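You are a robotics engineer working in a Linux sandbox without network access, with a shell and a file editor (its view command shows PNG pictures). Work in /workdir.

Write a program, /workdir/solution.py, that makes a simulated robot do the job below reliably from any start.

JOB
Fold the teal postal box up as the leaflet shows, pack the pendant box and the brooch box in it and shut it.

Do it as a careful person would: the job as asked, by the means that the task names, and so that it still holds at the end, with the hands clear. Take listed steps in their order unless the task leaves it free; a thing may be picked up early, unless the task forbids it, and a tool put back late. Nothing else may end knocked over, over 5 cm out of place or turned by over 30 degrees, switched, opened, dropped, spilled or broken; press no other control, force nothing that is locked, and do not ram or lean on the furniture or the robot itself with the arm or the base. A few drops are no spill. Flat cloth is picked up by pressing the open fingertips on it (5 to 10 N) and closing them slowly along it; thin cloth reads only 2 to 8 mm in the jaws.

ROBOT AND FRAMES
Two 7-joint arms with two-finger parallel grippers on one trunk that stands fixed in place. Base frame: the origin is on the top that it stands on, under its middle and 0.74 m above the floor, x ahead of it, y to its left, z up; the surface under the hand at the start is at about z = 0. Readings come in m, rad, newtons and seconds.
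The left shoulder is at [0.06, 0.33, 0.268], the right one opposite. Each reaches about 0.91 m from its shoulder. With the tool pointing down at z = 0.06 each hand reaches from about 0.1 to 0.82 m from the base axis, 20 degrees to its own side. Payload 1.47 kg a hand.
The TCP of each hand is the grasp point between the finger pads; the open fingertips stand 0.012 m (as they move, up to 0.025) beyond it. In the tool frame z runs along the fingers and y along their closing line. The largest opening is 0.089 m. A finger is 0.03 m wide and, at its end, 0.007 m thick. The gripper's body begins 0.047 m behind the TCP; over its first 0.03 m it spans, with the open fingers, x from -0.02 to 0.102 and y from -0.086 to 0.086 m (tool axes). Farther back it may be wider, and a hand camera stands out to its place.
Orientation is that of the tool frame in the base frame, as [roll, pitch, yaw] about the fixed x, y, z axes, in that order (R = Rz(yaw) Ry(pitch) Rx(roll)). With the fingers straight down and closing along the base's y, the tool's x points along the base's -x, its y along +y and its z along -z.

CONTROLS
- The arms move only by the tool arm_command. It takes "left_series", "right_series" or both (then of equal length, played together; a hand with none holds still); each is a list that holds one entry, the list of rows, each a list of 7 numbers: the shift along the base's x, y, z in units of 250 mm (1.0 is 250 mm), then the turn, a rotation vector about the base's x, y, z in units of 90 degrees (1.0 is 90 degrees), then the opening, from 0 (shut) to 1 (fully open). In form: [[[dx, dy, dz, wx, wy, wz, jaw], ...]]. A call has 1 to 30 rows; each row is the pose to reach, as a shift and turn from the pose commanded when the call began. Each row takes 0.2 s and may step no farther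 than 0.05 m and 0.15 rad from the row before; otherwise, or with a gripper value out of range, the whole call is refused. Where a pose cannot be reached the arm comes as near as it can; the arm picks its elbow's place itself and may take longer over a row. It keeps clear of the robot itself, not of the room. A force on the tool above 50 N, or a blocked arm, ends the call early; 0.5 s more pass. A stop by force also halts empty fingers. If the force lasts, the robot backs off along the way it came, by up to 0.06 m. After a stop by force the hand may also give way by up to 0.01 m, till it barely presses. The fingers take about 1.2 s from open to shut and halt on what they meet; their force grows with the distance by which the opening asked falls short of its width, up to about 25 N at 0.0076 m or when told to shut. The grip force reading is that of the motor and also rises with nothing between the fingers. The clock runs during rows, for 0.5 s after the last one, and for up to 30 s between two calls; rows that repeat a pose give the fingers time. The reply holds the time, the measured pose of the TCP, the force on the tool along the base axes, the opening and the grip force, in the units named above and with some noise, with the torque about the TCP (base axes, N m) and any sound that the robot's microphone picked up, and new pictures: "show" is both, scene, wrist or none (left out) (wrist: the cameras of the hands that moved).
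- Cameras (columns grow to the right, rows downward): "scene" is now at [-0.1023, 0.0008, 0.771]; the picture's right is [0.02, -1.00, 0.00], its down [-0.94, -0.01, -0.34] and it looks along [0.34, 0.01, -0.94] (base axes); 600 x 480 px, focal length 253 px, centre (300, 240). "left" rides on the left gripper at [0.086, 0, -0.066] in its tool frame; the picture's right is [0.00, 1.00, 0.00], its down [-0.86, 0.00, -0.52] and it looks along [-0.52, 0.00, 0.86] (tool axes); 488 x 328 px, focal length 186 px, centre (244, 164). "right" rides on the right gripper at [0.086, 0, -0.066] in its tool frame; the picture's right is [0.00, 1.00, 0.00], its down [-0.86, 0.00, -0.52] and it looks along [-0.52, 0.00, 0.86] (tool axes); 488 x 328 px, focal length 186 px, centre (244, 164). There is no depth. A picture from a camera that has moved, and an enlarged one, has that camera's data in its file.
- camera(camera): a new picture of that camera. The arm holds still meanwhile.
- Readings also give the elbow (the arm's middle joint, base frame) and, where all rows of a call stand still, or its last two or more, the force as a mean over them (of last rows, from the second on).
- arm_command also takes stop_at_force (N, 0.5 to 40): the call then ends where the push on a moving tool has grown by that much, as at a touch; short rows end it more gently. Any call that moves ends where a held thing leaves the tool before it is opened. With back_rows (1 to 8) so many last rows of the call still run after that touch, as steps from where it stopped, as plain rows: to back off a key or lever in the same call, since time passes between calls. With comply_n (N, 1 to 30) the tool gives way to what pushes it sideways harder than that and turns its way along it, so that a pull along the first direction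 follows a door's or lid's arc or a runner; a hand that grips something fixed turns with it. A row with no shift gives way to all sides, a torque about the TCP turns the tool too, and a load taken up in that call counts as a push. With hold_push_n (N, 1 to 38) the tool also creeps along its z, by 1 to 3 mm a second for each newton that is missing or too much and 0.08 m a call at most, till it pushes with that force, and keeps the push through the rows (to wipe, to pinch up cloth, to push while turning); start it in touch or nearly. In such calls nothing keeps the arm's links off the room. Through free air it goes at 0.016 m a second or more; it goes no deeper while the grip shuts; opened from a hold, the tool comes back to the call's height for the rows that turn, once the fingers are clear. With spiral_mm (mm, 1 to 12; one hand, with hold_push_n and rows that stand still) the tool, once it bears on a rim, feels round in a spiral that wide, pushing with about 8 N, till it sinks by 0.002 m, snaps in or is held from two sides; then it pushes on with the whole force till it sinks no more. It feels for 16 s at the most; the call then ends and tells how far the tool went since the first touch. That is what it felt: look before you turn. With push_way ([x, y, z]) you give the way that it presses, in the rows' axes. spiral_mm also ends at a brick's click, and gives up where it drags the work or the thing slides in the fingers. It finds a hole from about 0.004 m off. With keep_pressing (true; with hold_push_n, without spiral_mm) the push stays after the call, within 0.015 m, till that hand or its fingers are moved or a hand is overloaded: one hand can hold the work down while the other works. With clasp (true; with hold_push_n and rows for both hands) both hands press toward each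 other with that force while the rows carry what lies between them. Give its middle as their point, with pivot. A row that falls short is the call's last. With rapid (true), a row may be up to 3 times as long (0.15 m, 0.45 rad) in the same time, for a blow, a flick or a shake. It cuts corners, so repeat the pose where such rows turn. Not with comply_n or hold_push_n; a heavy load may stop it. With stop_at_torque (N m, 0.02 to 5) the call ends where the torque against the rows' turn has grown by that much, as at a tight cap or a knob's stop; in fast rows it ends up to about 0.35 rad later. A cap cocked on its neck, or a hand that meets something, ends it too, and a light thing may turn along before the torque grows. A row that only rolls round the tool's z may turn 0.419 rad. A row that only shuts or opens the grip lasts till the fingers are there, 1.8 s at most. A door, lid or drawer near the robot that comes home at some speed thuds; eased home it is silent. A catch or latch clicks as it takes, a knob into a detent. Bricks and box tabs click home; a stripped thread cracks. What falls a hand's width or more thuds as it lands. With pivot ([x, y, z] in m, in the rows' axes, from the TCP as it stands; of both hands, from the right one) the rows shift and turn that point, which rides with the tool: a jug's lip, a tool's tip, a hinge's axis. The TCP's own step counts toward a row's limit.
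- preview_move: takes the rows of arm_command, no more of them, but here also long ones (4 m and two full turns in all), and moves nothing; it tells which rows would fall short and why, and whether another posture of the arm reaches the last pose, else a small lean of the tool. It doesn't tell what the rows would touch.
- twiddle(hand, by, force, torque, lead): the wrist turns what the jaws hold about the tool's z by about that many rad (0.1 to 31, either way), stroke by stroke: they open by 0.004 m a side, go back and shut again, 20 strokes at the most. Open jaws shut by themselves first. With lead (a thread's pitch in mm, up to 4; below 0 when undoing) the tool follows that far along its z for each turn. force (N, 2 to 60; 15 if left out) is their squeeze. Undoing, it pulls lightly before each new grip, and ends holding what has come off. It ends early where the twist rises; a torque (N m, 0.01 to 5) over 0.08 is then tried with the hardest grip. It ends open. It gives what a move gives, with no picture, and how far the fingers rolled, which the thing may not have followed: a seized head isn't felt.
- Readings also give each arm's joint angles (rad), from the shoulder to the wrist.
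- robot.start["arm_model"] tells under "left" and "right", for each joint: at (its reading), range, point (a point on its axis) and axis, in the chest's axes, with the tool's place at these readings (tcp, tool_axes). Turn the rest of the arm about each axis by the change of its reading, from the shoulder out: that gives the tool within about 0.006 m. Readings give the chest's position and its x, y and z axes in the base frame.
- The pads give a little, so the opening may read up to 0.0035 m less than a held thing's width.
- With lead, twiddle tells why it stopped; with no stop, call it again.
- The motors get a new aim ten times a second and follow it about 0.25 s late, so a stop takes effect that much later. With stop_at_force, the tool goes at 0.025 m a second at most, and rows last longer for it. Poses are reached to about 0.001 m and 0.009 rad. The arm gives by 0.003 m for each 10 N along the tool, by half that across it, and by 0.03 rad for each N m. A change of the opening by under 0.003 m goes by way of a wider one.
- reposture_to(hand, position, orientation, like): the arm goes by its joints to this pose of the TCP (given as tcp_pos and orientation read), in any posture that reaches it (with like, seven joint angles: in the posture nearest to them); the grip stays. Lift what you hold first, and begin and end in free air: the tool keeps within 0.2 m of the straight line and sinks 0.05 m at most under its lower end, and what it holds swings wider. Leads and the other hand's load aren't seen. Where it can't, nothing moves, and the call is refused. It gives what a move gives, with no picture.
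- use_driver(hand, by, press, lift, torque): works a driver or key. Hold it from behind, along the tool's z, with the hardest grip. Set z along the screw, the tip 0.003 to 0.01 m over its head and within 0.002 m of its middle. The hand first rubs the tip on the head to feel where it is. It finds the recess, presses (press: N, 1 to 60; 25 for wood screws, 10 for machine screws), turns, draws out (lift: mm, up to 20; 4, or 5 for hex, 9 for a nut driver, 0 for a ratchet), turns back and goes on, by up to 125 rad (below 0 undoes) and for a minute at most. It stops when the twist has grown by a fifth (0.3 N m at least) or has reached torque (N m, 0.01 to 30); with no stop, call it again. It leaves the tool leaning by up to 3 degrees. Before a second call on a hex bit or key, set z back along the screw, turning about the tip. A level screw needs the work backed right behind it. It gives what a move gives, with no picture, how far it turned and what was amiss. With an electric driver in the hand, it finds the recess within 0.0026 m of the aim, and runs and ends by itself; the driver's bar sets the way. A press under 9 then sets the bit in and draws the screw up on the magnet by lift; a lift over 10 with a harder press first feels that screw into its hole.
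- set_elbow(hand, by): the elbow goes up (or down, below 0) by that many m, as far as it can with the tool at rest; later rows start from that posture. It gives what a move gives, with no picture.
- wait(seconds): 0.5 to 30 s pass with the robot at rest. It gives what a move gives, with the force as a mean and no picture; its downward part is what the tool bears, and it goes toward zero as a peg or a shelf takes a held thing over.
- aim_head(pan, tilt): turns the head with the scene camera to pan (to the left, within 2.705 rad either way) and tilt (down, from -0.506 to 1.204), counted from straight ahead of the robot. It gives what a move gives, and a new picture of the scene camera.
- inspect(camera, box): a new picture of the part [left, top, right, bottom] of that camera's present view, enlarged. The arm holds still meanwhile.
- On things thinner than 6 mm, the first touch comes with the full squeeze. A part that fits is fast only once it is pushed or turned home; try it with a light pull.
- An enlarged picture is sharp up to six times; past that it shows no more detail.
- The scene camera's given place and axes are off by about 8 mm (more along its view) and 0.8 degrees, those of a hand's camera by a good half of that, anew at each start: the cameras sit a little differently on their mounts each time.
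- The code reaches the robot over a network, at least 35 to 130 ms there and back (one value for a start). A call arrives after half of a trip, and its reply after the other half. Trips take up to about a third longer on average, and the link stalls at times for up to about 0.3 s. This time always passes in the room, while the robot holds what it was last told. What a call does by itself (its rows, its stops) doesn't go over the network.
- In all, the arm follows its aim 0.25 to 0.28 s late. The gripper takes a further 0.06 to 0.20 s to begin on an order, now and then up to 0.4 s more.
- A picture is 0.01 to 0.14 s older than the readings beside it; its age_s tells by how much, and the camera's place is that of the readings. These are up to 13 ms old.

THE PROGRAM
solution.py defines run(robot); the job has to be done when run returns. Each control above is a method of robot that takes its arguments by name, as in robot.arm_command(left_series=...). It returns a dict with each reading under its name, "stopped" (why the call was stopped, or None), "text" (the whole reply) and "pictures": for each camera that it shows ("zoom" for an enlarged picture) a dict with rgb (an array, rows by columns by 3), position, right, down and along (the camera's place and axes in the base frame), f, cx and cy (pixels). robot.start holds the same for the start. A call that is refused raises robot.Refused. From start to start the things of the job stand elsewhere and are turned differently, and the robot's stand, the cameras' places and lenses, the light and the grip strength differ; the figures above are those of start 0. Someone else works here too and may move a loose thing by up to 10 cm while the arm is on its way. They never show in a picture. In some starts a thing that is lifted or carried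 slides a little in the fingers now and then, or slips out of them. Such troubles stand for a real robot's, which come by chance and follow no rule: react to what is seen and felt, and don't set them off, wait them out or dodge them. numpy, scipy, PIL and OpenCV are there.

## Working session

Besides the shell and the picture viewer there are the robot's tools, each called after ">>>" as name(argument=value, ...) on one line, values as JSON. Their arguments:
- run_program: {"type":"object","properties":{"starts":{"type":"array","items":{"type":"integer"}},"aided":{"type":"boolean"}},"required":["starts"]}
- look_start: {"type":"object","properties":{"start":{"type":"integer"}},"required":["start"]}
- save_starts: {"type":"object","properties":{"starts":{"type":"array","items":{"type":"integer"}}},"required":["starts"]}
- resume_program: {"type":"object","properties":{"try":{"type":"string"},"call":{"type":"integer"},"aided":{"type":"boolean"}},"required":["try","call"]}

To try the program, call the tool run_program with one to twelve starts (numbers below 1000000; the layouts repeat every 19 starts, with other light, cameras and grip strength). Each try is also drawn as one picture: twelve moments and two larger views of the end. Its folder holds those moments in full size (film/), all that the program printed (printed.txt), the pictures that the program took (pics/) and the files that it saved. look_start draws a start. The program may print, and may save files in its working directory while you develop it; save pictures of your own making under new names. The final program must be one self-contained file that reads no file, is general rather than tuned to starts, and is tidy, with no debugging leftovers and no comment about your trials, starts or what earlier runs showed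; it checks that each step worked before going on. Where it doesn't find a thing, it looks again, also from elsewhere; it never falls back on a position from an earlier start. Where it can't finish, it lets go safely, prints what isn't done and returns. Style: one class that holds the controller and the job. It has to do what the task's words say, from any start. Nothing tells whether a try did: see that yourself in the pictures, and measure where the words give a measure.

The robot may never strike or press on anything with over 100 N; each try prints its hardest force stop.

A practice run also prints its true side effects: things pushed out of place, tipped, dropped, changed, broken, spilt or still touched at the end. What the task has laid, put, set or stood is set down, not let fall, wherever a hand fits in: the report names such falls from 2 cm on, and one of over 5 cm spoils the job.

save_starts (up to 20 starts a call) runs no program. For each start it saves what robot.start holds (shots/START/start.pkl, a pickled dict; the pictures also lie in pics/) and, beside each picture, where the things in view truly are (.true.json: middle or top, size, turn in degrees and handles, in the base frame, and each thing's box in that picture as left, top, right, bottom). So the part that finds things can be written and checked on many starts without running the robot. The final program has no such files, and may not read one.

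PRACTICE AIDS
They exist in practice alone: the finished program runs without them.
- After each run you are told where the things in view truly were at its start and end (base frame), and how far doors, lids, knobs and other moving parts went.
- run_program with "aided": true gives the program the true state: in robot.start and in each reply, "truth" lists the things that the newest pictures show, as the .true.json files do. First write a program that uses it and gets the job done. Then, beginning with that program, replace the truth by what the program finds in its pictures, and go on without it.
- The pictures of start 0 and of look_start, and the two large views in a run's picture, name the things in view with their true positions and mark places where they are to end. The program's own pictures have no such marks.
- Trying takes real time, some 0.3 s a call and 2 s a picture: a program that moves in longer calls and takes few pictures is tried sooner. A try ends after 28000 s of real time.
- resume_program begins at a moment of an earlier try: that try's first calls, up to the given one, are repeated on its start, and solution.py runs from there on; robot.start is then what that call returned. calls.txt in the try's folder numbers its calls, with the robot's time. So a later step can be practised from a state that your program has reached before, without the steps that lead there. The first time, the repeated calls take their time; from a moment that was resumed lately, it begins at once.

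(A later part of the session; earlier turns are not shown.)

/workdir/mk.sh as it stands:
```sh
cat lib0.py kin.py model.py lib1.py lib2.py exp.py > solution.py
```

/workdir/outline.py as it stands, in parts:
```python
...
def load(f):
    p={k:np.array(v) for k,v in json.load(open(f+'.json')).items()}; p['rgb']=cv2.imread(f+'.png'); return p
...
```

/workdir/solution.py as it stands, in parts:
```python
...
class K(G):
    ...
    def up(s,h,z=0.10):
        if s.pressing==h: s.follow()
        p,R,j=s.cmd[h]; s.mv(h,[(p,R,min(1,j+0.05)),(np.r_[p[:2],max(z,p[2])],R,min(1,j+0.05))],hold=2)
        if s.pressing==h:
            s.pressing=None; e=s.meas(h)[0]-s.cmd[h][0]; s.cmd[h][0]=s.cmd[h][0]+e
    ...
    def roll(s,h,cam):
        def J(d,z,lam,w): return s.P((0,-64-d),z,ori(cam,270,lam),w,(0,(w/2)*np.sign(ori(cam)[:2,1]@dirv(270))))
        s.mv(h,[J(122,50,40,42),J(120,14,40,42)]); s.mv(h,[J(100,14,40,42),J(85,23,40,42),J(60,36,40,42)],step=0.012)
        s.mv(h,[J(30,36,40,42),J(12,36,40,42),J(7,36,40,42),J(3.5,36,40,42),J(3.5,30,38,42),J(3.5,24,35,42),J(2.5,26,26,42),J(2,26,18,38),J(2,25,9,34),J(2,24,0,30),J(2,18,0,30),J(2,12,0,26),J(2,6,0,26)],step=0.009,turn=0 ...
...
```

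View /workdir/pics/mosaic0.png

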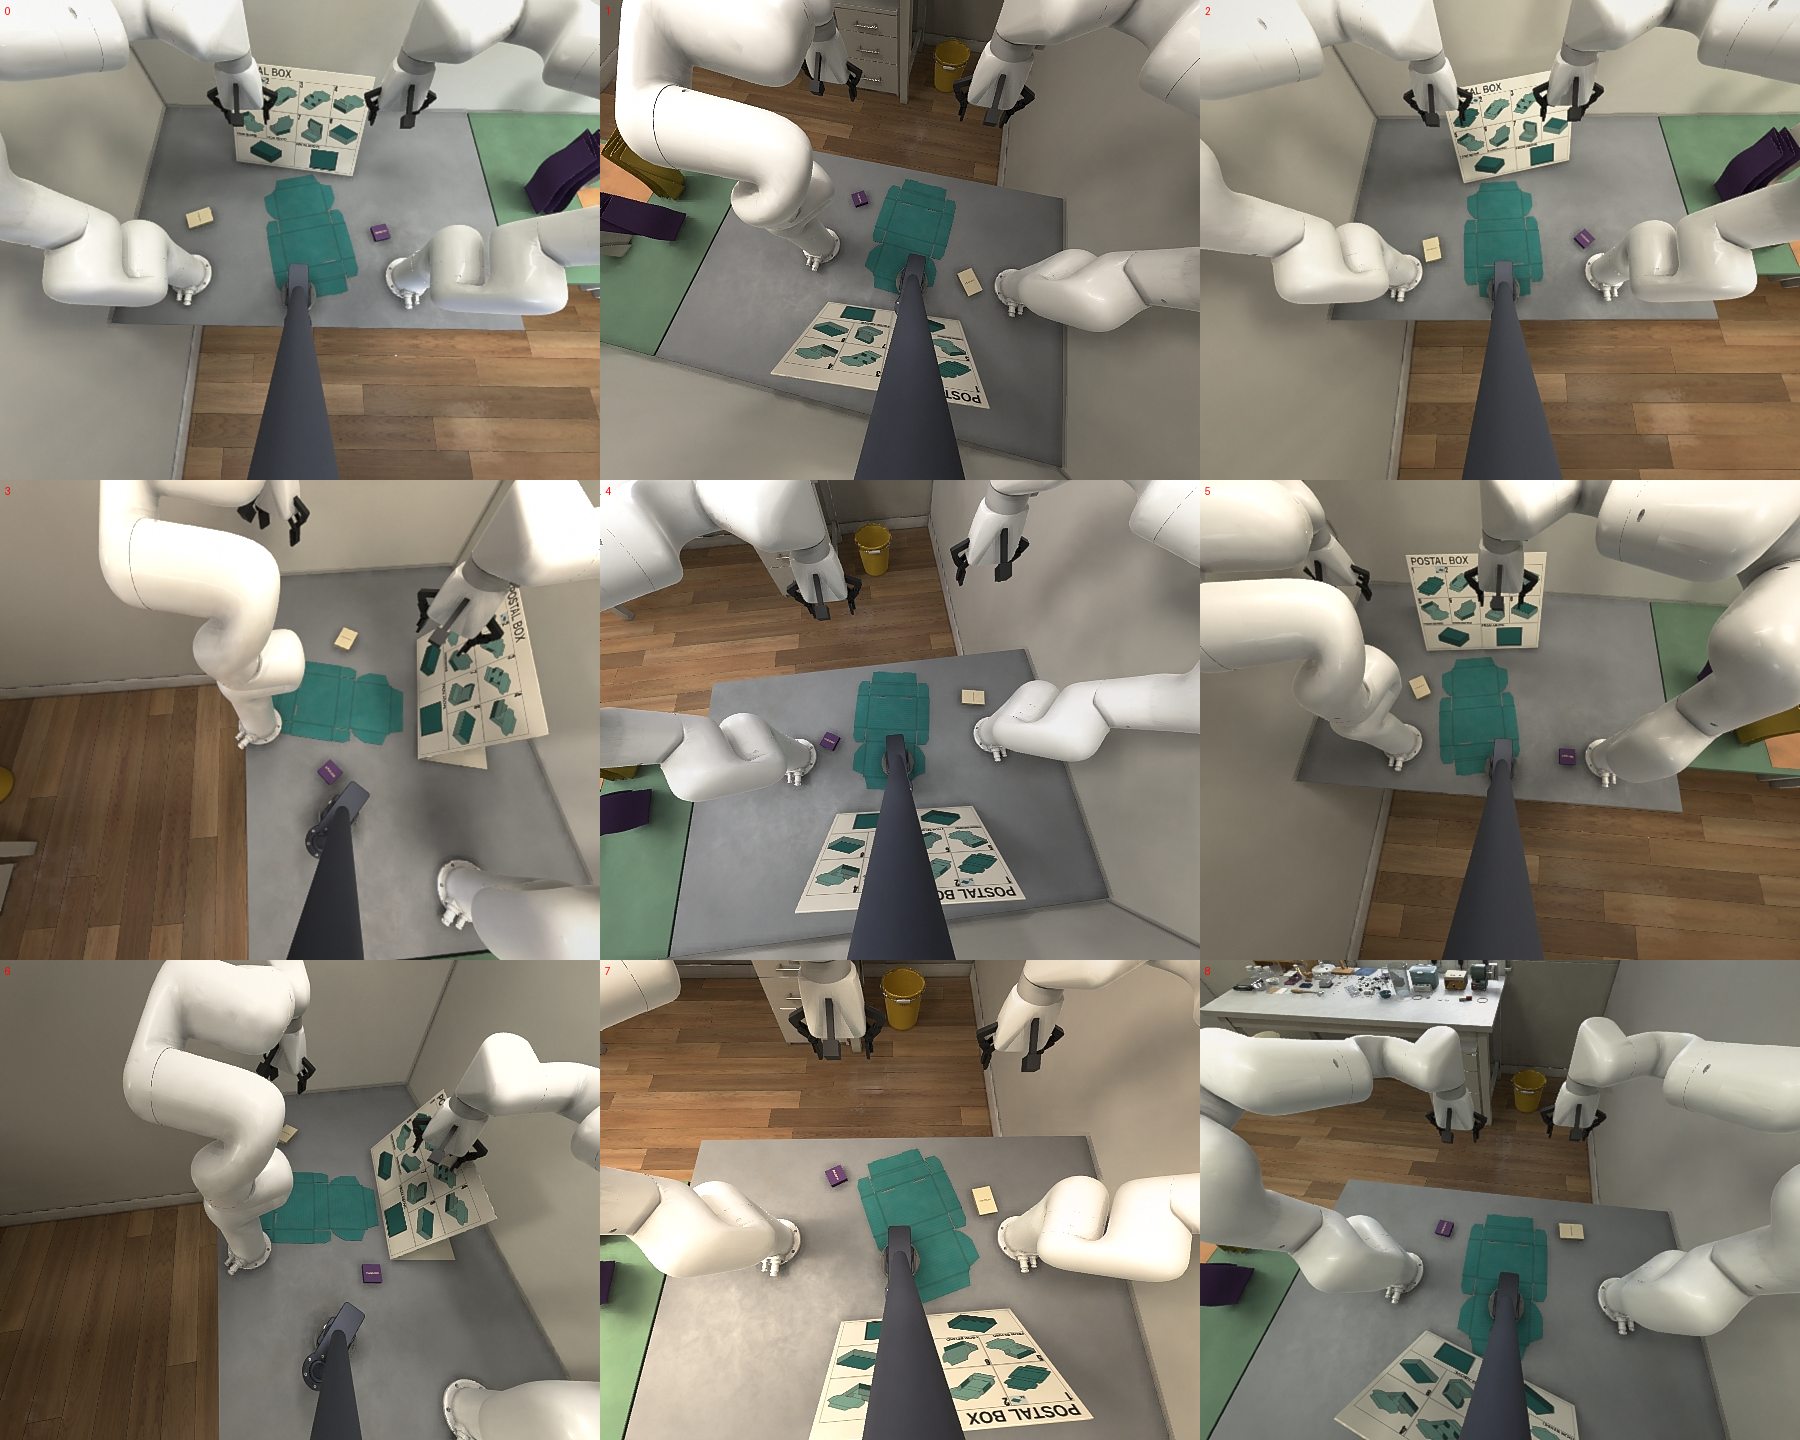

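```bash
cd /workdir && cat topview.py; ls shots/3 shots/3/pics; python3 - <<'E'
import json,glob
for n in range(19):
    for f in glob.glob(f'shots/{n}/pics/*scene.true.json'):
        T=json.load(open(f)); T=T if isinstance(T,list) else T.get('things',T)
        o=[]
        for t in T:
            if t['name'] in('teal postal box','pendant box','brooch box') or 'teal' not in t['name']:
                o.append(f"{t['name'][:7]} {t['centre'][0]:.2f},{t['centre'][1]:.2f} y{t.get('yaw',0):.0f}")
        print(n,' | '.join(o))
E
```

```text
import pickle, numpy as np, cv2
ids=[i for i in range(19) if i!=15]
S=0.004
def top(p):
    xs=np.arange(0.95,-0.65,-S); ys=np.arange(0.9,-0.9,-S)
    X,Y=np.meshgrid(xs,ys,indexing='ij'); P=np.stack([X,Y,0*X],-1)-p['position']
    z=P@p['along']; u=p['cx']+p['f']*(P@p['right'])/z; v=p['cy']+p['f']*(P@p['down'])/z
    im=cv2.remap(p['rgb'],u.astype('f4')-.5,v.astype('f4')-.5,cv2.INTER_LINEAR)
    for g in np.arange(-0.8,0.9,0.2):
        for h in np.arange(-0.8,0.9,0.2):
            cv2.circle(im,(int(round((0.9-h)/S)),int(round((0.95-g)/S))),3 if abs(g)+abs(h)<.01 else 1,(255,0,0),-1)
    return im
for part in range(2):
    rows=[]
    L=[]
    for i in ids[part*9:part*9+9]:
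        d=pickle.load(open(f'shots/{i}/start.pkl','rb')); im=top(d['pictures']['scene']); cv2.putText(im,str(i),(5,20),0,0.7,(255,0,0),2); L.append(im)
    M=np.vstack([np.hstack(L[k*3:k*3+3]) for k in range(3)])
    cv2.imwrite(f'pics/top{part}.png',M[...,::-1])
shots/3:
pics
start.pkl

shots/3/pics:
000_left.json
000_left.png
000_left.true.json
000_right.json
000_right.png
000_right.true.json
000_scene.json
000_scene.png
000_scene.true.json
0 teal po 0.16,-0.04 y-78 | pendant 0.25,0.33 y-158 | brooch  0.21,-0.26 y-75 | postal  0.54,0.01 y-98
1 teal po 0.22,0.03 y86 | pendant 0.05,-0.18 y-55 | brooch  0.26,0.25 y34
2 teal po 0.15,0.00 y-87 | pendant 0.14,0.24 y-75 | brooch  0.17,-0.28 y39 | postal  0.55,-0.03 y-76
3 teal po 0.24,0.26 y-149 | pendant 0.47,0.32 y102 | brooch  0.08,0.08 y82 | postal  0.50,-0.06 y-149
4 teal po 0.18,-0.00 y81 | pendant 0.20,-0.29 y168 | brooch  0.10,0.22 y59
5 teal po 0.14,0.09 y-80 | pendant 0.26,0.31 y-58 | brooch  0.05,-0.21 y90 | postal  0.54,0.12 y-83
6 teal po 0.26,0.31 y-145 | pendant 0.48,0.52 y93 | brooch  0.20,0.00 y125 | postal  0.50,0.03 y-144
7 teal po 0.17,-0.03 y109 | pendant 0.17,-0.24 y100 | brooch  0.25,0.18 y-153
8 teal po 0.14,0.01 y91 | pendant 0.26,-0.19 y3 | brooch  0.22,0.24 y-8
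9 teal po 0.10,0.16 y-114 | pendant 0.22,0.43 y-101 | brooch  0.09,-0.14 y133 | postal  0.50,0.14 y-83
10 teal po 0.18,-0.02 y76 | pendant 0.14,-0.21 y-114 | brooch  0.20,0.26 y97
11 teal po 0.26,0.16 y-14 | pendant 0.19,-0.27 y161 | brooch  0.01,0.20 y109
12 teal po 0.19,-0.03 y78 | pendant 0.26,-0.23 y-169 | brooch  0.24,0.18 y29
13 teal po 0.19,-0.01 y117 | pendant 0.27,-0.28 y63 | brooch  0.09,0.21 y-108
14 teal po 0.24,0.26 y-154 | pendant 0.49,0.27 y66 | brooch  0.12,-0.01 y-78 | postal  0.52,-0.05 y-140
16 teal po 0.16,0.01 y-86 | pendant 0.16,0.23 y171 | brooch  0.35,-0.21 y143 | postal  0.55,0.01 y-100
17 teal po 0.24,0.09 y86 | pendant 0.04,-0.21 y168 | brooch  0.20,0.36 y67
18 teal po 0.19,-0.04 y101 | pendant 0.24,-0.26 y-153 | brooch  0.30,0.28 y22
```

View /workdir/pics/top0.png

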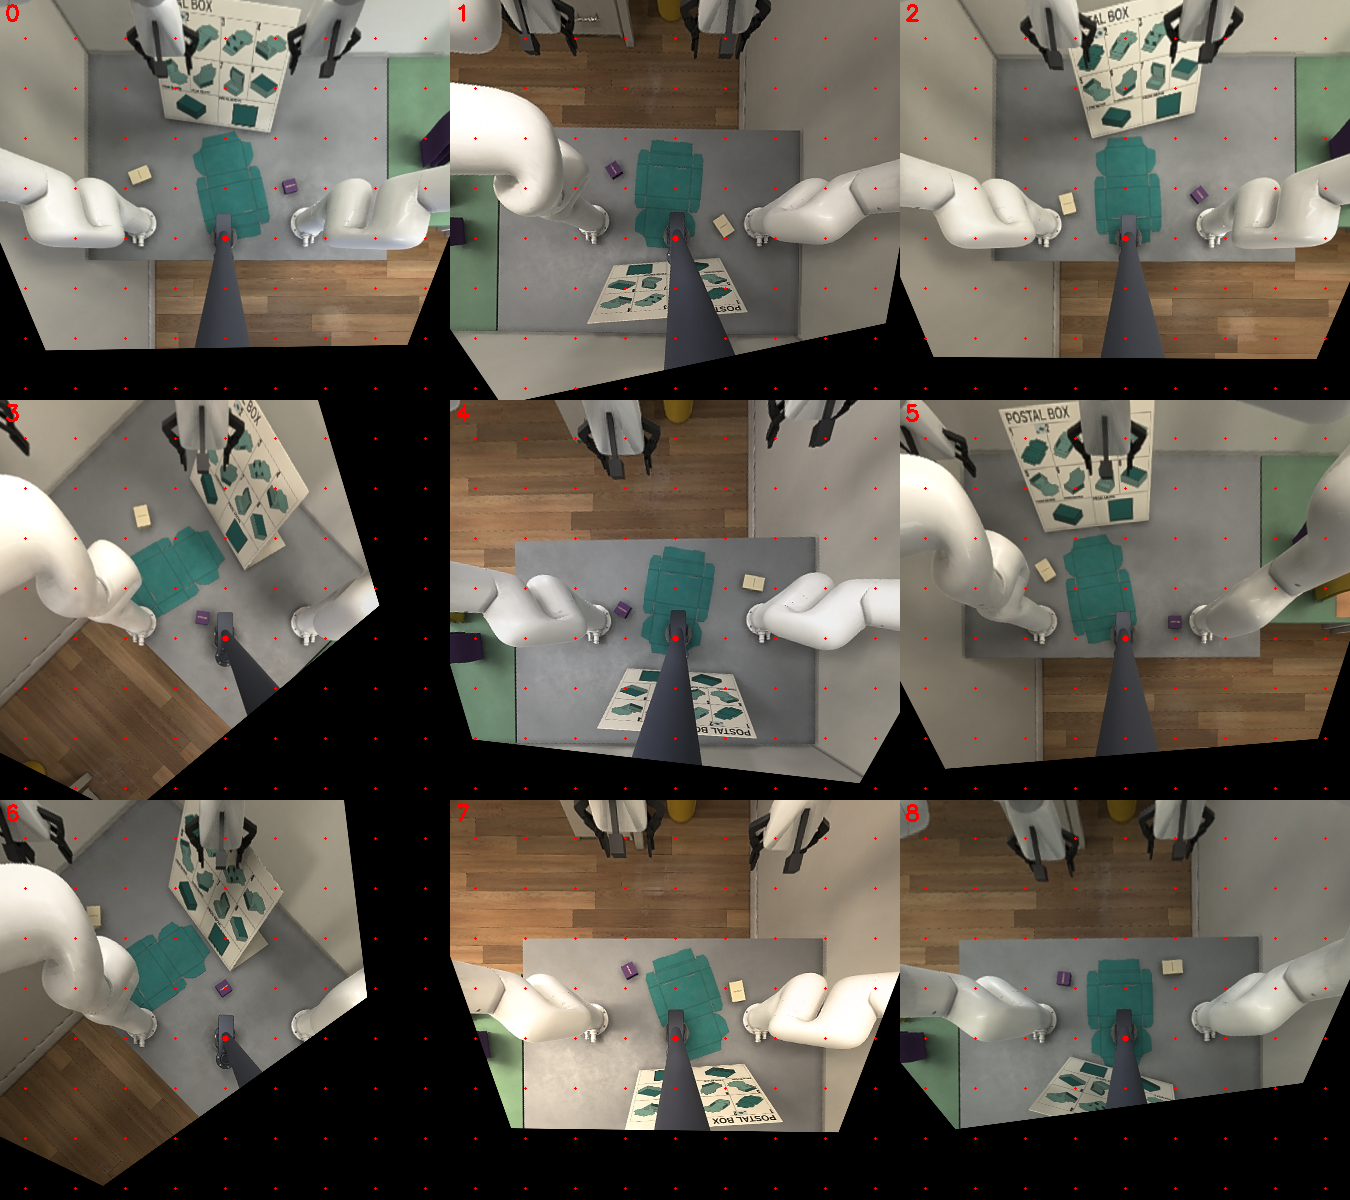

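View /workdir/pics/top1.png

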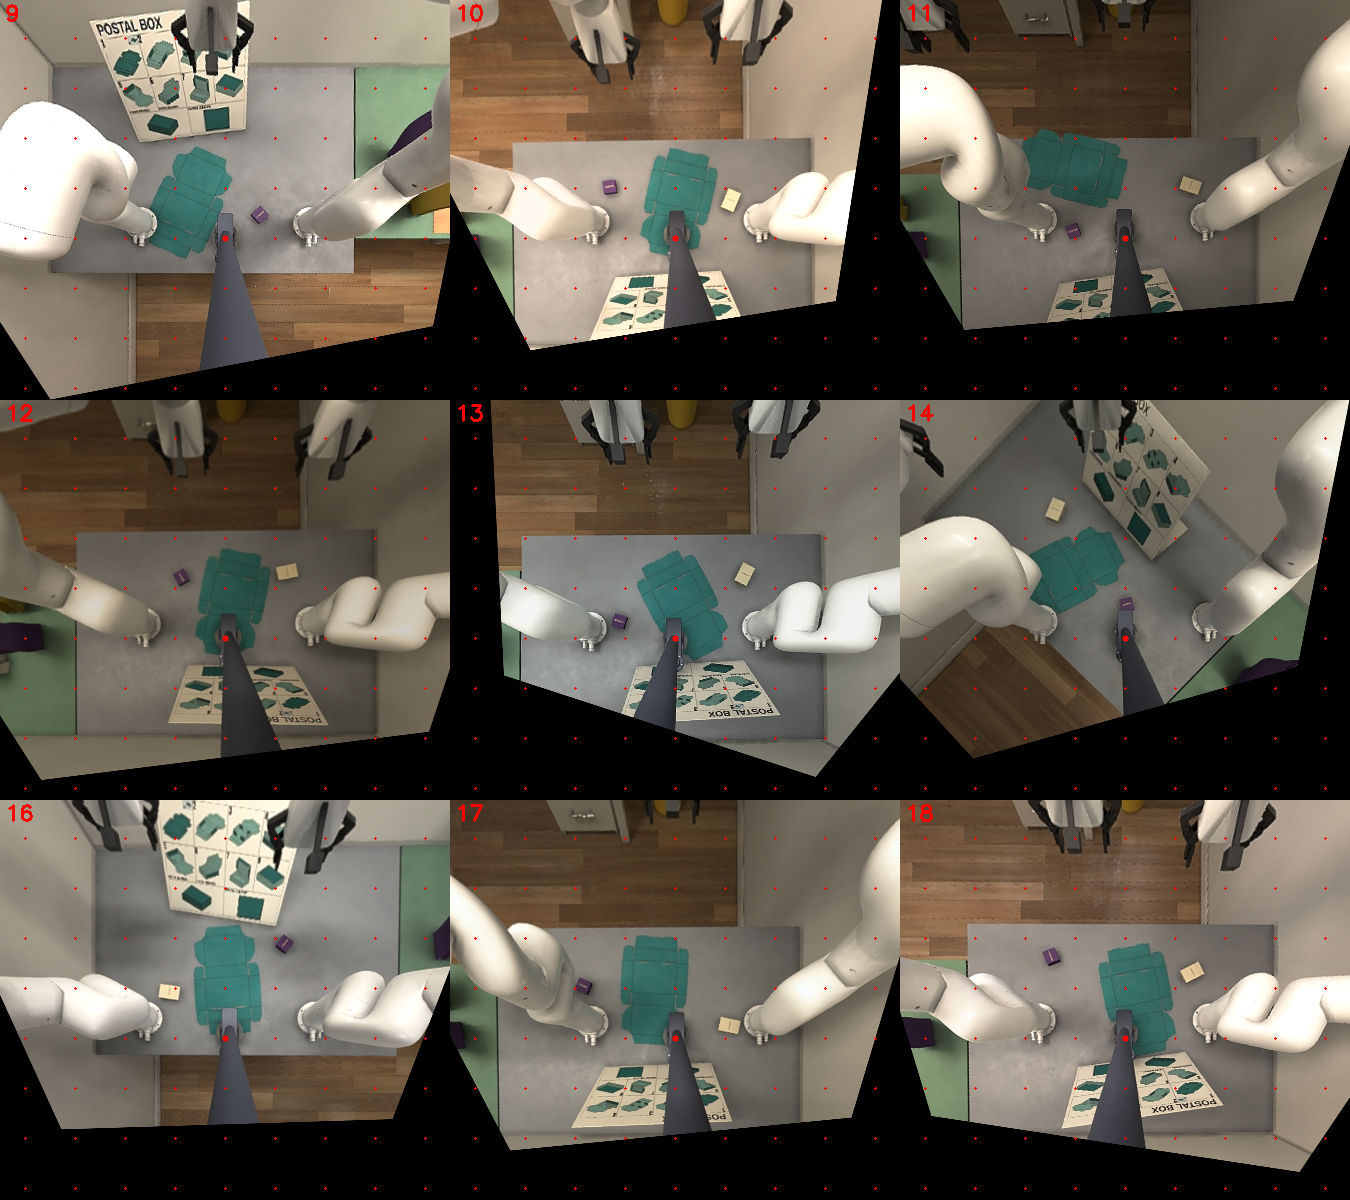

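```bash
cd /workdir && python3 - <<'E'
import json,pickle
T=json.load(open('shots/3/pics/000_scene.true.json'))
T=T if isinstance(T,list) else T.get('things',T)
for t in T:
    if 'teal' not in t['name']: print(t)
d=pickle.load(open('shots/3/start.pkl','rb')); print([k for k in d]); print({k:(v if k!='rgb' else v.shape) for k,v in d['pictures']['scene'].items()})
E
cat model.py
```

```text
{'name': 'pendant box', 'centre': [0.47, 0.318, 0.009], 'size': [0.052, 0.078, 0.018], 'yaw': 102.0, 'tilt': 0, 'foot_top_z': [0.0, 0.018], 'box': [334, 148, 358, 173]}
{'name': 'brooch box', 'centre': [0.077, 0.084, 0.009], 'size': [0.05, 0.05, 0.018], 'yaw': 82.0, 'tilt': 0, 'foot_top_z': [0.0, 0.018], 'box': [317, 279, 343, 305]}
{'name': 'postal box leaflet', 'centre': [0.498, -0.056, 0.133], 'size': [0.42, 0.193, 0.265], 'yaw': -149.0, 'tilt': 0, 'foot_top_z': [0.0, 0.265], 'box': [417, 106, 549, 289]}
['stopped', 'text', 'time', 'left_tcp_pos', 'left_orientation', 'left_force', 'left_ft_torque', 'left_gripper_width', 'left_finger_force', 'left_joint angles', 'left_elbow', 'right_tcp_pos', 'right_orientation', 'right_force', 'right_ft_torque', 'right_gripper_width', 'right_finger_force', 'right_joint angles', 'right_elbow', 'chest position', 'chest axes', 'head pan, tilt', 'pictures', 'arm_model']
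{'position': array([-0.1115,  0.0406,  0.775 ]), 'right': array([ 0.6417, -0.767 ,  0.    ]), 'down': array([-0.7026, -0.5878, -0.4012]), 'along': array([ 0.3077,  0.2574, -0.916 ]), 'f': 280.2, 'cx': 300.0, 'cy': 240.0, 'age_s': 0.039, 'rgb': (480, 600, 3)}
MODEL={'left': {'at': [1.34024, -0.24539, -0.81856, 2.16665, -0.1953, 1.15174, -2.52392], 'range': [[-3.05433, 3.05433], [-2.02458, 2.05949], [-3.05433, 3.05433], [-0.05236, 3.15905], [-3.05433, 3.05433], [-1.65806, 3.10669], [-3.05433, 3.05433]], 'point': [[0.06, 0.33, 0.0], [0.06, 0.33, 0.0], [0.0437, 0.3993, 0.2843], [0.089, 0.3742, 0.293], [0.3781, 0.1874, 0.223], [0.3781, 0.1874, 0.223], [0.44, 0.1434, 0.126]], 'axis': [[0.0, 0.0, -1.0], [0.9736, 0.2284, 0.0], [0.0555, -0.2365, -0.9701], [0.5034, 0.8457, -0.1774], [-0.7448, 0.5287, 0.4071], [0.5789, 0.8154, 0.0], [0.0001, 0.0, 1.0]], 'slides': [False, False, False, False, False, False, False], 'tcp': [0.44, 0.1435, -0.0238], 'tool_axes': [[-1.0, -0.0004, 0.0001], [-0.0004, 1.0, 0.0], [-0.0001, 0.0, -1.0]]}, 'right': {'at': [1.36694, -0.5613, -0.93899, 2.2499, -0.46496, 1.2795, -2.48989], 'range': [[-3.05433, 3.05433], [-2.02458, 2.05949], [-3.05433, 3.05433], [-0.05236, 3.15905], [-3.05433, 3.05433], [-1.65806, 3.10669], [-3.05433, 3.05433]], 'point': [[0.06, -0.33, 0.0], [0.06, -0.33, 0.0], [0.0284, -0.4827, 0.2481], [0.0752, -0.4656, 0.2646], [0.3729, -0.282, 0.2326], [0.3729, -0.282, 0.2326], [0.4333, -0.2359, 0.1356]], 'axis': [[0.0, 0.0, 1.0], [-0.9793, 0.2024, 0.0], [-0.1077, -0.5213, 0.8466], [-0.4401, 0.7886, 0.4295], [0.7613, 0.5813, -0.2872], [-0.6069, 0.7948, 0.0], [0.0001, 0.0001, -1.0]], 'slides': [False, False, False, False, False, False, False], 'tcp': [0.4333, -0.2359, -0.0142], 'tool_axes': [[-1.0, -0.0004, -0.0001], [-0.0004, 1.0, 0.0001], [0.0001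, 0.0001, -1.0]]}}
```

```bash
cd /workdir && mkdir -p src old && cp lib*.py kin.py model.py mk.sh old/
cat > src/a_head.py <<'E'
"""Fold the teal postal box, pack the pendant box and the brooch box in it and shut it.

Lengths are in mm and angles in degrees; only joint angles are in rad. The box frame has its
origin under the middle of the box's floor, with u to the right, v toward the lid and z up. A
pose on the table is (x, y, yaw). A way point gives the middle between the fingertips, the
tool's axes and the opening.
"""
import itertools
import re
from collections import namedtuple
from functools import partial

import cv2
import numpy as np
from scipy import ndimage, optimize, sparse
from scipy.sparse.csgraph import dijkstra
from scipy.spatial import cKDTree
from scipy.spatial.transform import Rotation

HANDS = ('left', 'right')
OTHER = {'left': 'right', 'right': 'left'}
SIDE = {'left': -1, 'right': 1}
OPEN = 89.0
UP = np.array([0.0, 0.0, 1.0])

TABLE = (1200, 800)
LEAFLET = (420, 193, 265, 134)  # width, depth, height, run of the sloping sheet
ITEMS = {'pendant box': (52, 78, 18), 'brooch box': (50, 50, 18)}
CARD = 3.0

Way = namedtuple('Way', 'tip axes opening')
Panel = namedtuple('Panel', 'parent hinge outward outline')
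View = namedtuple('View', 'camera rgb position axes f centre robot')


def cos(angle):
    return np.cos(np.radians(angle))


def sin(angle):
    return np.sin(np.radians(angle))


def ray(angle):
    return np.stack([cos(angle), sin(angle)], -1)


def turn(vector):
    """The rotation matrix of a rotation vector in degrees."""
    return Rotation.from_rotvec(np.radians(vector)).as_matrix()


def turn_between(first, second):
    """The rotation vector, in degrees, that takes the first axes to the second."""
    return np.degrees(Rotation.from_matrix(second @ np.swapaxes(first, -1, -2)).as_rotvec())


def spin(yaw):
    return turn(np.multiply.outer(yaw, UP))


def wrap(angle, period=360):
    return (angle + period / 2) % period - period / 2


def tool(camera, toward=0, lean=0):
    """Tool axes: fingers down, the hand camera at a bearing, the top leaning toward another."""
    return turn(lean * np.r_[ray(toward + 90), 0]) @ spin(camera) @ np.diag([1.0, -1.0, -1.0])


def way(point, axes, opening, corner=(0, 0)):
    """The way point that puts a corner (tool x, y) of the fingertips' plane on a point."""
    return Way(np.asarray(point, float) - axes[:, :2] @ corner, axes, opening)


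def raised(point, height):
    return point._replace(tip=np.r_[point.tip[:2], height])


def place(points, pose):
    """Points of a thing in the base frame, for one pose or an array of them."""
    pose = np.asarray(pose, float)
    return points @ np.swapaxes(spin(pose[..., 2]), -1, -2) + (pose * [1, 1, 0])[..., None, :]


def local(points, pose):
    return (points - [pose[0], pose[1], 0]) @ spin(pose[2])


def placed(point, pose):
    return Way(place(point.tip[None], pose)[..., 0, :], spin(pose[..., 2]) @ point.axes,
               point.opening)


def between(first, second, share):
    return Way(first.tip + share * (second.tip - first.tip),
               turn(share * turn_between(first.axes, second.axes)) @ first.axes,
               first.opening + share * (second.opening - first.opening))


def finger_reach(opening):
    """How far the fingertips stand beyond the TCP; they swing on 55 mm links."""
    return np.sqrt(55 ** 2 - (opening / 2 - 9.035) ** 2) - 30.04


def block_distance(points, middle, half):
    beyond = np.abs(points - middle) - half
    return np.linalg.norm(np.maximum(beyond, 0), axis=-1) + np.minimum(beyond.max(-1), 0)


def gap(first, second):
    """The least gap between two sets of balls (x, y, z, radius)."""
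    first, second = first[..., :, None, :], second[..., None, :, :]
    apart = np.linalg.norm(first[..., :3] - second[..., :3], axis=-1)
    return (apart - first[..., 3] - second[..., 3]).min((-1, -2))


def blank():
    """The panels of the flat blank, each with the crease that joins it to its parent."""
    def mirrored(half):
        return half + [(-u, v) for u, v in half[::-1]]

    panels = {
        'floor': Panel(None, (0, 0), 0, mirrored([(86.5, -64), (86.5, 64)])),
        'front wall': Panel('floor', (0, -64), 270, mirrored([(87.5, -64), (87.5, -109.2)])),
        'wall top': Panel('front wall', (0, -109.2), 270,
                          mirrored([(86, -109.2), (86, -115.7)])),
        'inner wall': Panel('wall top', (0, -115.7), 270, mirrored(
            [(83.5, -115.7), (81, -158.5), (64, -158.5), (63, -161.5), (33, -161.5),
             (32, -158.5)])),
        'back wall': Panel('floor', (0, 64), 90, mirrored([(86, 64), (86, 109.3)])),
        'lid': Panel('back wall', (0, 109.3), 90, mirrored([(82, 109.3), (82, 227)])),
        'flap': Panel('lid', (0, 227), 90, mirrored([(76, 227), (65.5, 264)]))}
    for name, s in SIDE.items():
        side, outward = f'{name} side', 90 - 90 * s
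        panels[side] = Panel('floor', (86.5 * s, 0), outward, [
            (u * s, v) for u, v in [(86.5, -61), (131, -61), (131, 61), (86.5, 61)]])
        for ear, t, tip in (('front', -1, 119), ('back', 1, 113)):
            panels[f'{name} {ear} ear'] = Panel(side, (109 * s, 61 * t), 180 - 90 * t, [
                (u * s, v * t) for u, v in
                [(89.5, 61), (129.5, 61), (129.5, tip - 20), (120.5, tip), (89.5, tip)]])
        panels[f'{name} wing'] = Panel('lid', (82 * s, 181), outward, [
            (u * s, v) for u, v in
            [(82, 115), (94, 120), (104, 130), (118.5, 156), (118.5, 206), (82, 220)]])
    return panels


PANELS = blank()


class Setback(Exception):
    """A step didn't go as planned."""


E
cat > src/c_arms.py <<'E'
    # Arms and clearances

    def read_arm(self, hand):
        model, chest = self.robot.start['arm_model'][hand], self.robot.start['chest position']
        points = (np.array(model['point']) + chest) * 1000
        axes = np.array(model['axis'])
        axes /= np.linalg.norm(axes, axis=1, keepdims=True)
        twists = np.zeros((7, 4, 4))
        twists[:, :3, :3] = np.cross(np.eye(3), axes[:, None])
        twists[:, :3, 3] = np.cross(points, axes)
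        end = np.eye(4)
        end[:3, :3] = Rotation.from_matrix(np.transpose(model['tool_axes'])).as_matrix()
        end[:3, 3] = (np.array(model['tcp']) + chest) * 1000
        return {'points': points, 'axes': axes, 'twists': twists, 'end': end,
                'at': np.array(model['at']), 'range': np.array(model['range'])}

    def links(self, hand, joints):
        """Points and directions of the joints' axes, the TCP and the tool's axes."""
        arm, frame, points, axes = self.arms[hand], np.eye(4), [], []
        for i, twist in enumerate(arm['twists']):
            angle = (joints[:, i] - arm['at'][i])[:, None, None]
            frame = frame @ (np.eye(4) + np.sin(angle) * twist
                             + (1 - np.cos(angle)) * (twist @ twist))
            points.append(frame[:, :3, :3] @ arm['points'][i] + frame[:, :3, 3])
            axes.append(frame[:, :3, :3] @ arm['axes'][i])
        frame = frame @ arm['end']
        return np.stack(points, 1), np.stack(axes, 1), frame[:, :3, 3], frame[:, :3, :3]

    def follow(self, hand, joints, point, rounds=3, free=np.ones(7)):
        """Joint angles at a way point, by least joint motion, as the robot itself moves."""
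        tcp = point.tip - point.axes[..., 2] * finger_reach(point.opening)
        for done in range(rounds + 1):
            points, axes, at, now = self.links(hand, joints)
            miss = np.c_[(tcp - at) / 1000, np.radians(turn_between(now, point.axes))]
            if done == rounds or np.abs(miss).max() < 3e-4:
                break
            rates = np.concatenate([np.cross(axes, at[:, None] - points) / 1000, axes], 2)
            rates *= free[:, None]
            square = np.swapaxes(rates, 1, 2) @ rates + 1e-5 * np.eye(6)
            step = (rates @ np.linalg.solve(square, miss[..., None]))[..., 0]
            joints = joints + step * np.minimum(1, 0.4 / np.abs(step).max(1, keepdims=True))
        return joints, np.abs(miss).max(1) < 4e-3

    def posture(self, hand, point, style=(0, 0)):
        """Joint angles at a way point; style is the elbow's swivel and the forearm's roll."""
        tip, axes = np.reshape(point.tip, (-1, 3)), np.reshape(point.axes, (-1, 3, 3))
        out = tip - 270 * axes[:, :, 2] - self.arms[hand]['points'][0]
        bearing = np.arctan2(out[:, 1], out[:, 0])
        far = np.hypot(out[:, 0], out[:, 1])
        joints = np.zeros((len(tip), 7))
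        joints[:, 0] = SIDE[hand] * bearing - style[0]
        joints[:, 1] = np.interp(far, (200, 700), (-0.4, 0.8))
        joints[:, 2], joints[:, 4] = style
        joints[:, 3] = np.interp(far, (200, 700), (2.9, 1.4))
        joints[:, 5] = np.interp(far, (200, 700), (0.6, 1.0))
        camera = np.arctan2(axes[:, 1, 0], axes[:, 0, 0])
        joints[:, 6] = SIDE[hand] * (bearing - camera) + style[1]
        joints, found = self.follow(hand, joints, Way(tip, axes, point.opening), 12,
                                    np.arange(7) != 2)
        joints[:, ::2] = wrap(joints[:, ::2], 2 * np.pi)
        return joints, found

    def joint_room(self, hand, joints):
        """What is left, in rad, before the nearest joint limit."""
        low, high = self.arms[hand]['range'].T
        room = np.minimum(joints - low, high - joints)
        room[..., 3] *= 2
        return room.min(-1)

    @staticmethod
    def hand_balls(point):
        """Balls that fill the gripper; the first four are the fingers."""
        half, back = point.opening / 2, finger_reach(point.opening)
        balls = [(0, s * (half + 4), -z, 15) for z in (12, 34) for s in (-1, 1)]
        balls += [(0, s * (half + 24), -54, 18) for s in (-1, 1)]
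        balls += [(0, s * (half / 2 + 32), -back - 55, 20) for s in (-1, 1)]
        balls += [(x, y, z - back, r) for x, y, z, r in (
            (1, -24, -73, 28), (1, 24, -73, 28), (1, -22, -102, 30), (1, 22, -102, 30),
            (0, 0, -132, 42), (0, 0, -172, 42), (0, 0, -212, 43), (0, 0, -254, 44),
            (-42, 0, -93, 21), (-42, 0, -110, 21), (88, 0, -83, 27), (54, 0, -108, 20))]
        balls = np.array(balls, float)
        middles = balls[:, :3] @ np.swapaxes(point.axes, -1, -2) + point.tip[..., None, :]
        return np.concatenate([middles, balls[:, 3:] + 0 * middles[..., :1]], -1)

    def arm_balls(self, hand, joints):
        """Balls that fill the arm; the first five are its foot and shoulder."""
        points, axes, _, _ = self.links(hand, joints)
        shoulder, upper, elbow, wrist = (points[:, i] for i in (1, 2, 3, 4))
        hump, along = -SIDE[hand] * axes, SIDE[hand] * axes[:, 4]
        balls = [(shoulder - UP * z, r) for z, r in ((245, 62), (170, 52), (90, 54), (0, 58))]
        balls += [(shoulder + 75 * hump[:, 1], 58),
                  (0.7 * shoulder + 0.3 * upper + 50 * hump[:, 1], 58),
                  (0.45 * shoulder + 0.55 * upper, 54), (0.2 * shoulder + 0.8 * upper, 52),
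                  (elbow, 56), (elbow + 75 * hump[:, 3], 60),
                  (wrist - 270 * along + 35 * hump[:, 3], 58)]
        balls += [(wrist - d * along, 46) for d in (210, 160, 110)]
        balls += [(wrist - 60 * along + 35 * hump[:, 5], 44), (wrist + 55 * hump[:, 5], 42),
                  (wrist, 42)]
        return np.stack([np.c_[middle, np.full(len(joints), r)] for middle, r in balls], 1)

    def balls_now(self, hand):
        return np.r_[self.arm_balls(hand, self.joints(hand))[0],
                     self.hand_balls(self.measured(hand))]

    def leaflet_distance(self, points):
        width, depth, height, run = LEAFLET
        a, b, z = np.moveaxis(local(points, self.leaflet), -1, 0)
        front = (z * run - b * height) / np.hypot(run, height)
        beyond = np.stack([np.abs(a) - width / 2, np.max([front, b - depth, z - height], 0)])
        return np.linalg.norm(np.maximum(beyond, 0), axis=0) + np.minimum(beyond.max(0), 0)

    def beyond_edges(self, points):
        """How far points lie beyond the table's four edges."""
        a, b, _ = np.moveaxis(local(points, self.table), -1, 0)
        return np.stack([a, b, -a, -b], -1) - np.tile(TABLE, 2) / 2

    def room(self, balls):
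        """The gap between balls and the walls, the leaflet and the camera pole."""
        points = balls[..., :3]
        from_pole, z = np.hypot(points[..., 0], points[..., 1]), points[..., 2]
        over_edges = np.maximum(-self.beyond_edges(points), z[..., None] - self.edge_heights)
        nearest = np.min([over_edges.min(-1), self.leaflet_distance(points), from_pole - 18,
                          np.maximum(from_pole - 52, z - 42),
                          block_distance(points, (-15, 0, 105), (87, 26, 17))], 0)
        return (nearest - balls[..., 3]).min(-1)

E
cat > dev.py <<'E'
"offline helpers"
import glob,pickle,json,sys,time
import numpy as np
np.set_printoptions(precision=1,suppress=True,linewidth=200)
def load(extra=''):
    fs=sorted(glob.glob('/workdir/src/*.py')); g={'__name__':'sol'}
    src=''.join(open(f).read() for f in fs); open('/tmp/sol.py','w').write(src)
    exec(compile(src,'/tmp/sol.py','exec'),g); return g
class Fake:
    class Refused(Exception): pass
    def __init__(s,n): s.start=pickle.load(open(f'/workdir/shots/{n}/start.pkl','rb'))
def truth(n,cam='scene'):
    T=json.load(open(f'/workdir/shots/{n}/pics/000_{cam}.true.json')); T=T if isinstance(T,list) else T.get('things',T)
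    return {t['name']:t for t in T}
IDS=[i for i in range(19) if i!=15]
def sheet(ims,cols,out='/workdir/pics/a.png'):
    import cv2
    h=max(i.shape[0] for i in ims); w=max(i.shape[1] for i in ims); M=np.zeros((h*((len(ims)+cols-1)//cols),w*cols,3),np.uint8)
    for k,i in enumerate(ims): M[k//cols*h:k//cols*h+i.shape[0],k%cols*w:k%cols*w+i.shape[1]]=i if i.ndim==3 else i[...,None]
    cv2.imwrite(out,M[...,::-1])
E
cat > src/b_class.py <<'E'
class BoxFolder:
    """The controller of both arms, and the job."""

    def __init__(self, robot):
        self.robot = robot
        self.reading = robot.start
        self.arms = {hand: self.read_arm(hand) for hand in HANDS}
        self.aim = {hand: self.measured(hand) for hand in HANDS}

    def joints(self, hand):
        return np.array([self.reading[f'{hand}_joint angles']])

    def measured(self, hand):
        axes = Rotation.from_euler('xyz', self.reading[f'{hand}_orientation']).as_matrix()
        opening = np.clip(self.reading[f'{hand}_gripper_width'] * 1000, 0, OPEN)
        tcp = np.array(self.reading[f'{hand}_tcp_pos']) * 1000
        return Way(tcp + axes[:, 2] * finger_reach(opening), axes, opening)

E
cat > t1.py <<'E'
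from dev import *; import cv2
S=load(); ims=[]
for n in (0,1,3,5,8,12):
    r=Fake(n); g=S['BoxFolder'](r); p=r.start['pictures']['scene']; im=p['rgb'].copy()
    A=np.array([p['right'],p['down'],p['along']])
    for h in S['HANDS']:
        for k,b in enumerate(g.balls_now(h)):
            c=A@(b[:3]-p['position']*1000)
            if c[2]>80: cv2.circle(im,(int(p['cx']+p['f']*c[0]/c[2]),int(p['cy']+p['f']*c[1]/c[2])),int(p['f']*b[3]/c[2]),(255,0,0) if k<17 else (0,0,255),1)
    ims.append(im)
sheet(ims,3)
E
python3 t1.py
```

```text
(no output)
```

View /workdir/pics/a.png

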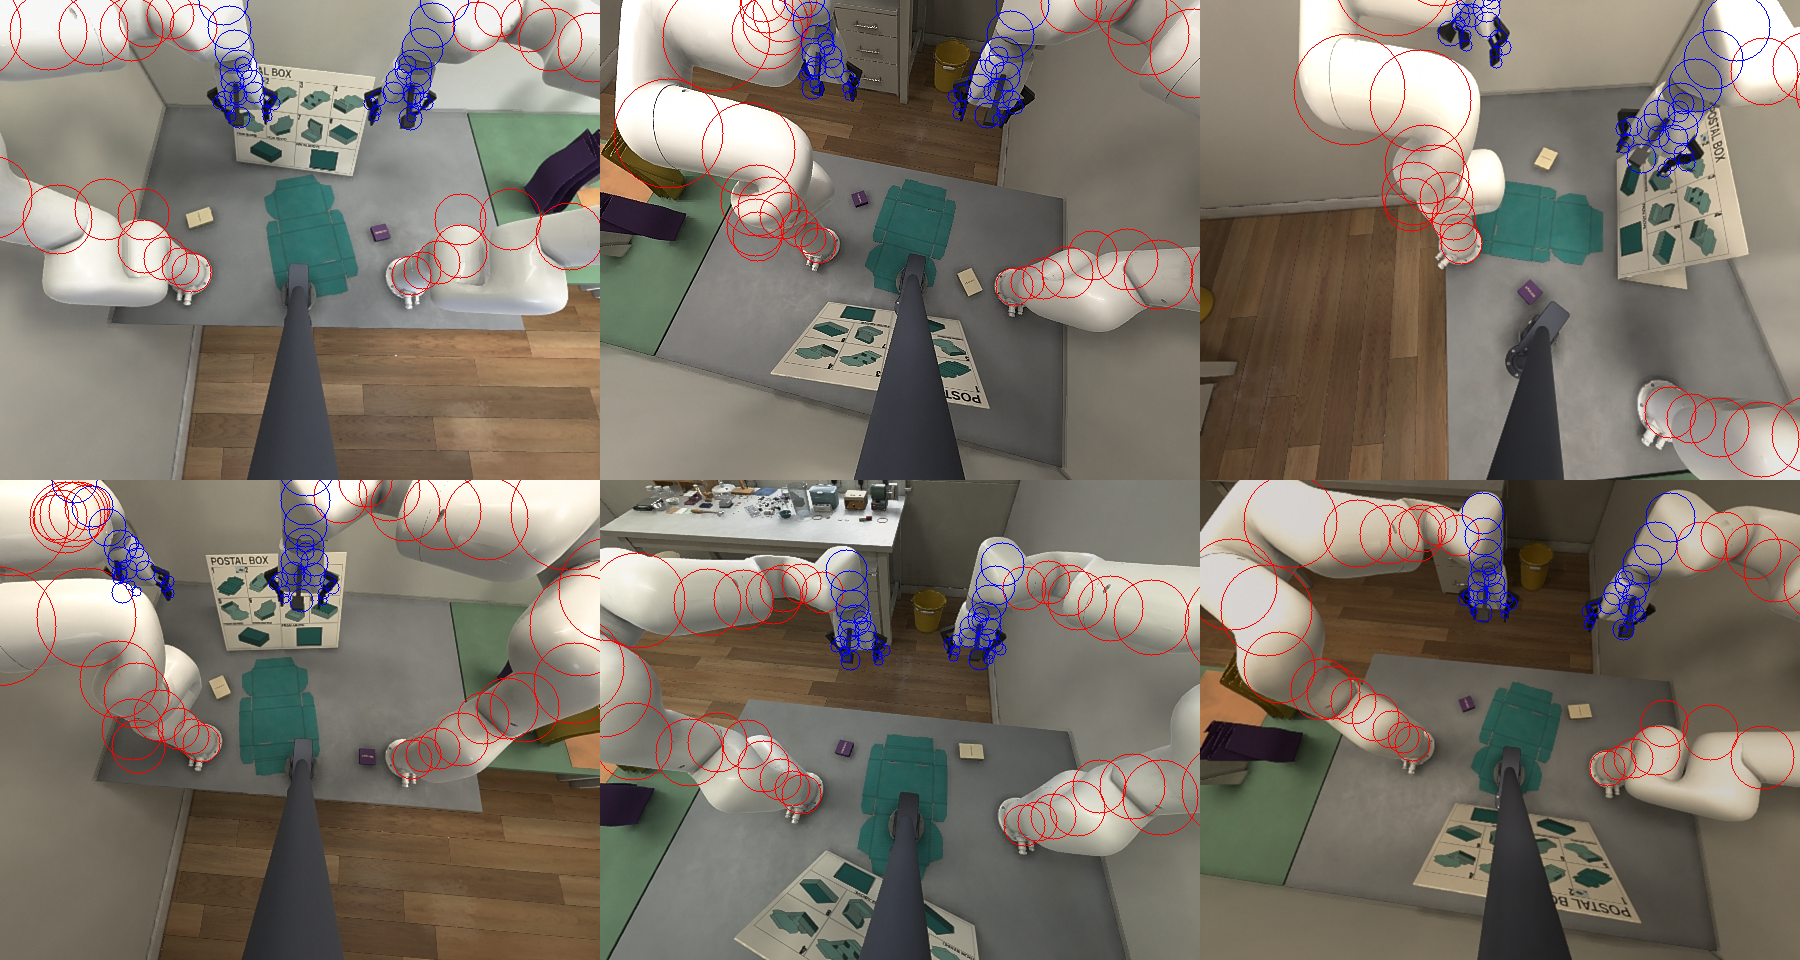

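```bash
cd /workdir && python3 - <<'E'
s=open('src/c_arms.py').read()
s=s.replace("(shoulder + 75 * hump[:, 1], 58),","(shoulder - 85 * hump[:, 1], 56),").replace("(0.7 * shoulder + 0.3 * upper + 50 * hump[:, 1], 58)","(0.7 * shoulder + 0.3 * upper - 75 * hump[:, 1], 58)").replace("(0.45 * shoulder + 0.55 * upper, 54)","(0.5 * shoulder + 0.5 * upper - 25 * hump[:, 1], 58)")
open('src/c_arms.py','w').write(s)
E
cat > t1.py <<'E'
from dev import *; import cv2
S=load(); ims=[]
for n in (0,4,6,8,10,16):
    r=Fake(n); g=S['BoxFolder'](r); p=r.start['pictures']['scene']; im=p['rgb'].copy()
    A=np.array([p['right'],p['down'],p['along']]); Y,X=np.mgrid[:480,:600]; d=np.stack([(X-300)/p['f'],(Y-240)/p['f'],1+0*X],-1); d/=np.linalg.norm(d,axis=-1,keepdims=True)
    for h in S['HANDS']:
        for k,b in enumerate(g.balls_now(h)[:17]):
            c=A@(b[:3]-p['position']*1000); m=((d@c)**2>c@c-b[3]**2)&(d@c>0)
            cv2.drawContours(im,cv2.findContours(m.astype('u1'),0,1)[0],-1,(0,0,255) if k in(9,10,14,15) else (255,0,0),1)
    ims.append(im[:360])
sheet(ims,3)
E
python3 t1.py
```

```text
(no output)
```

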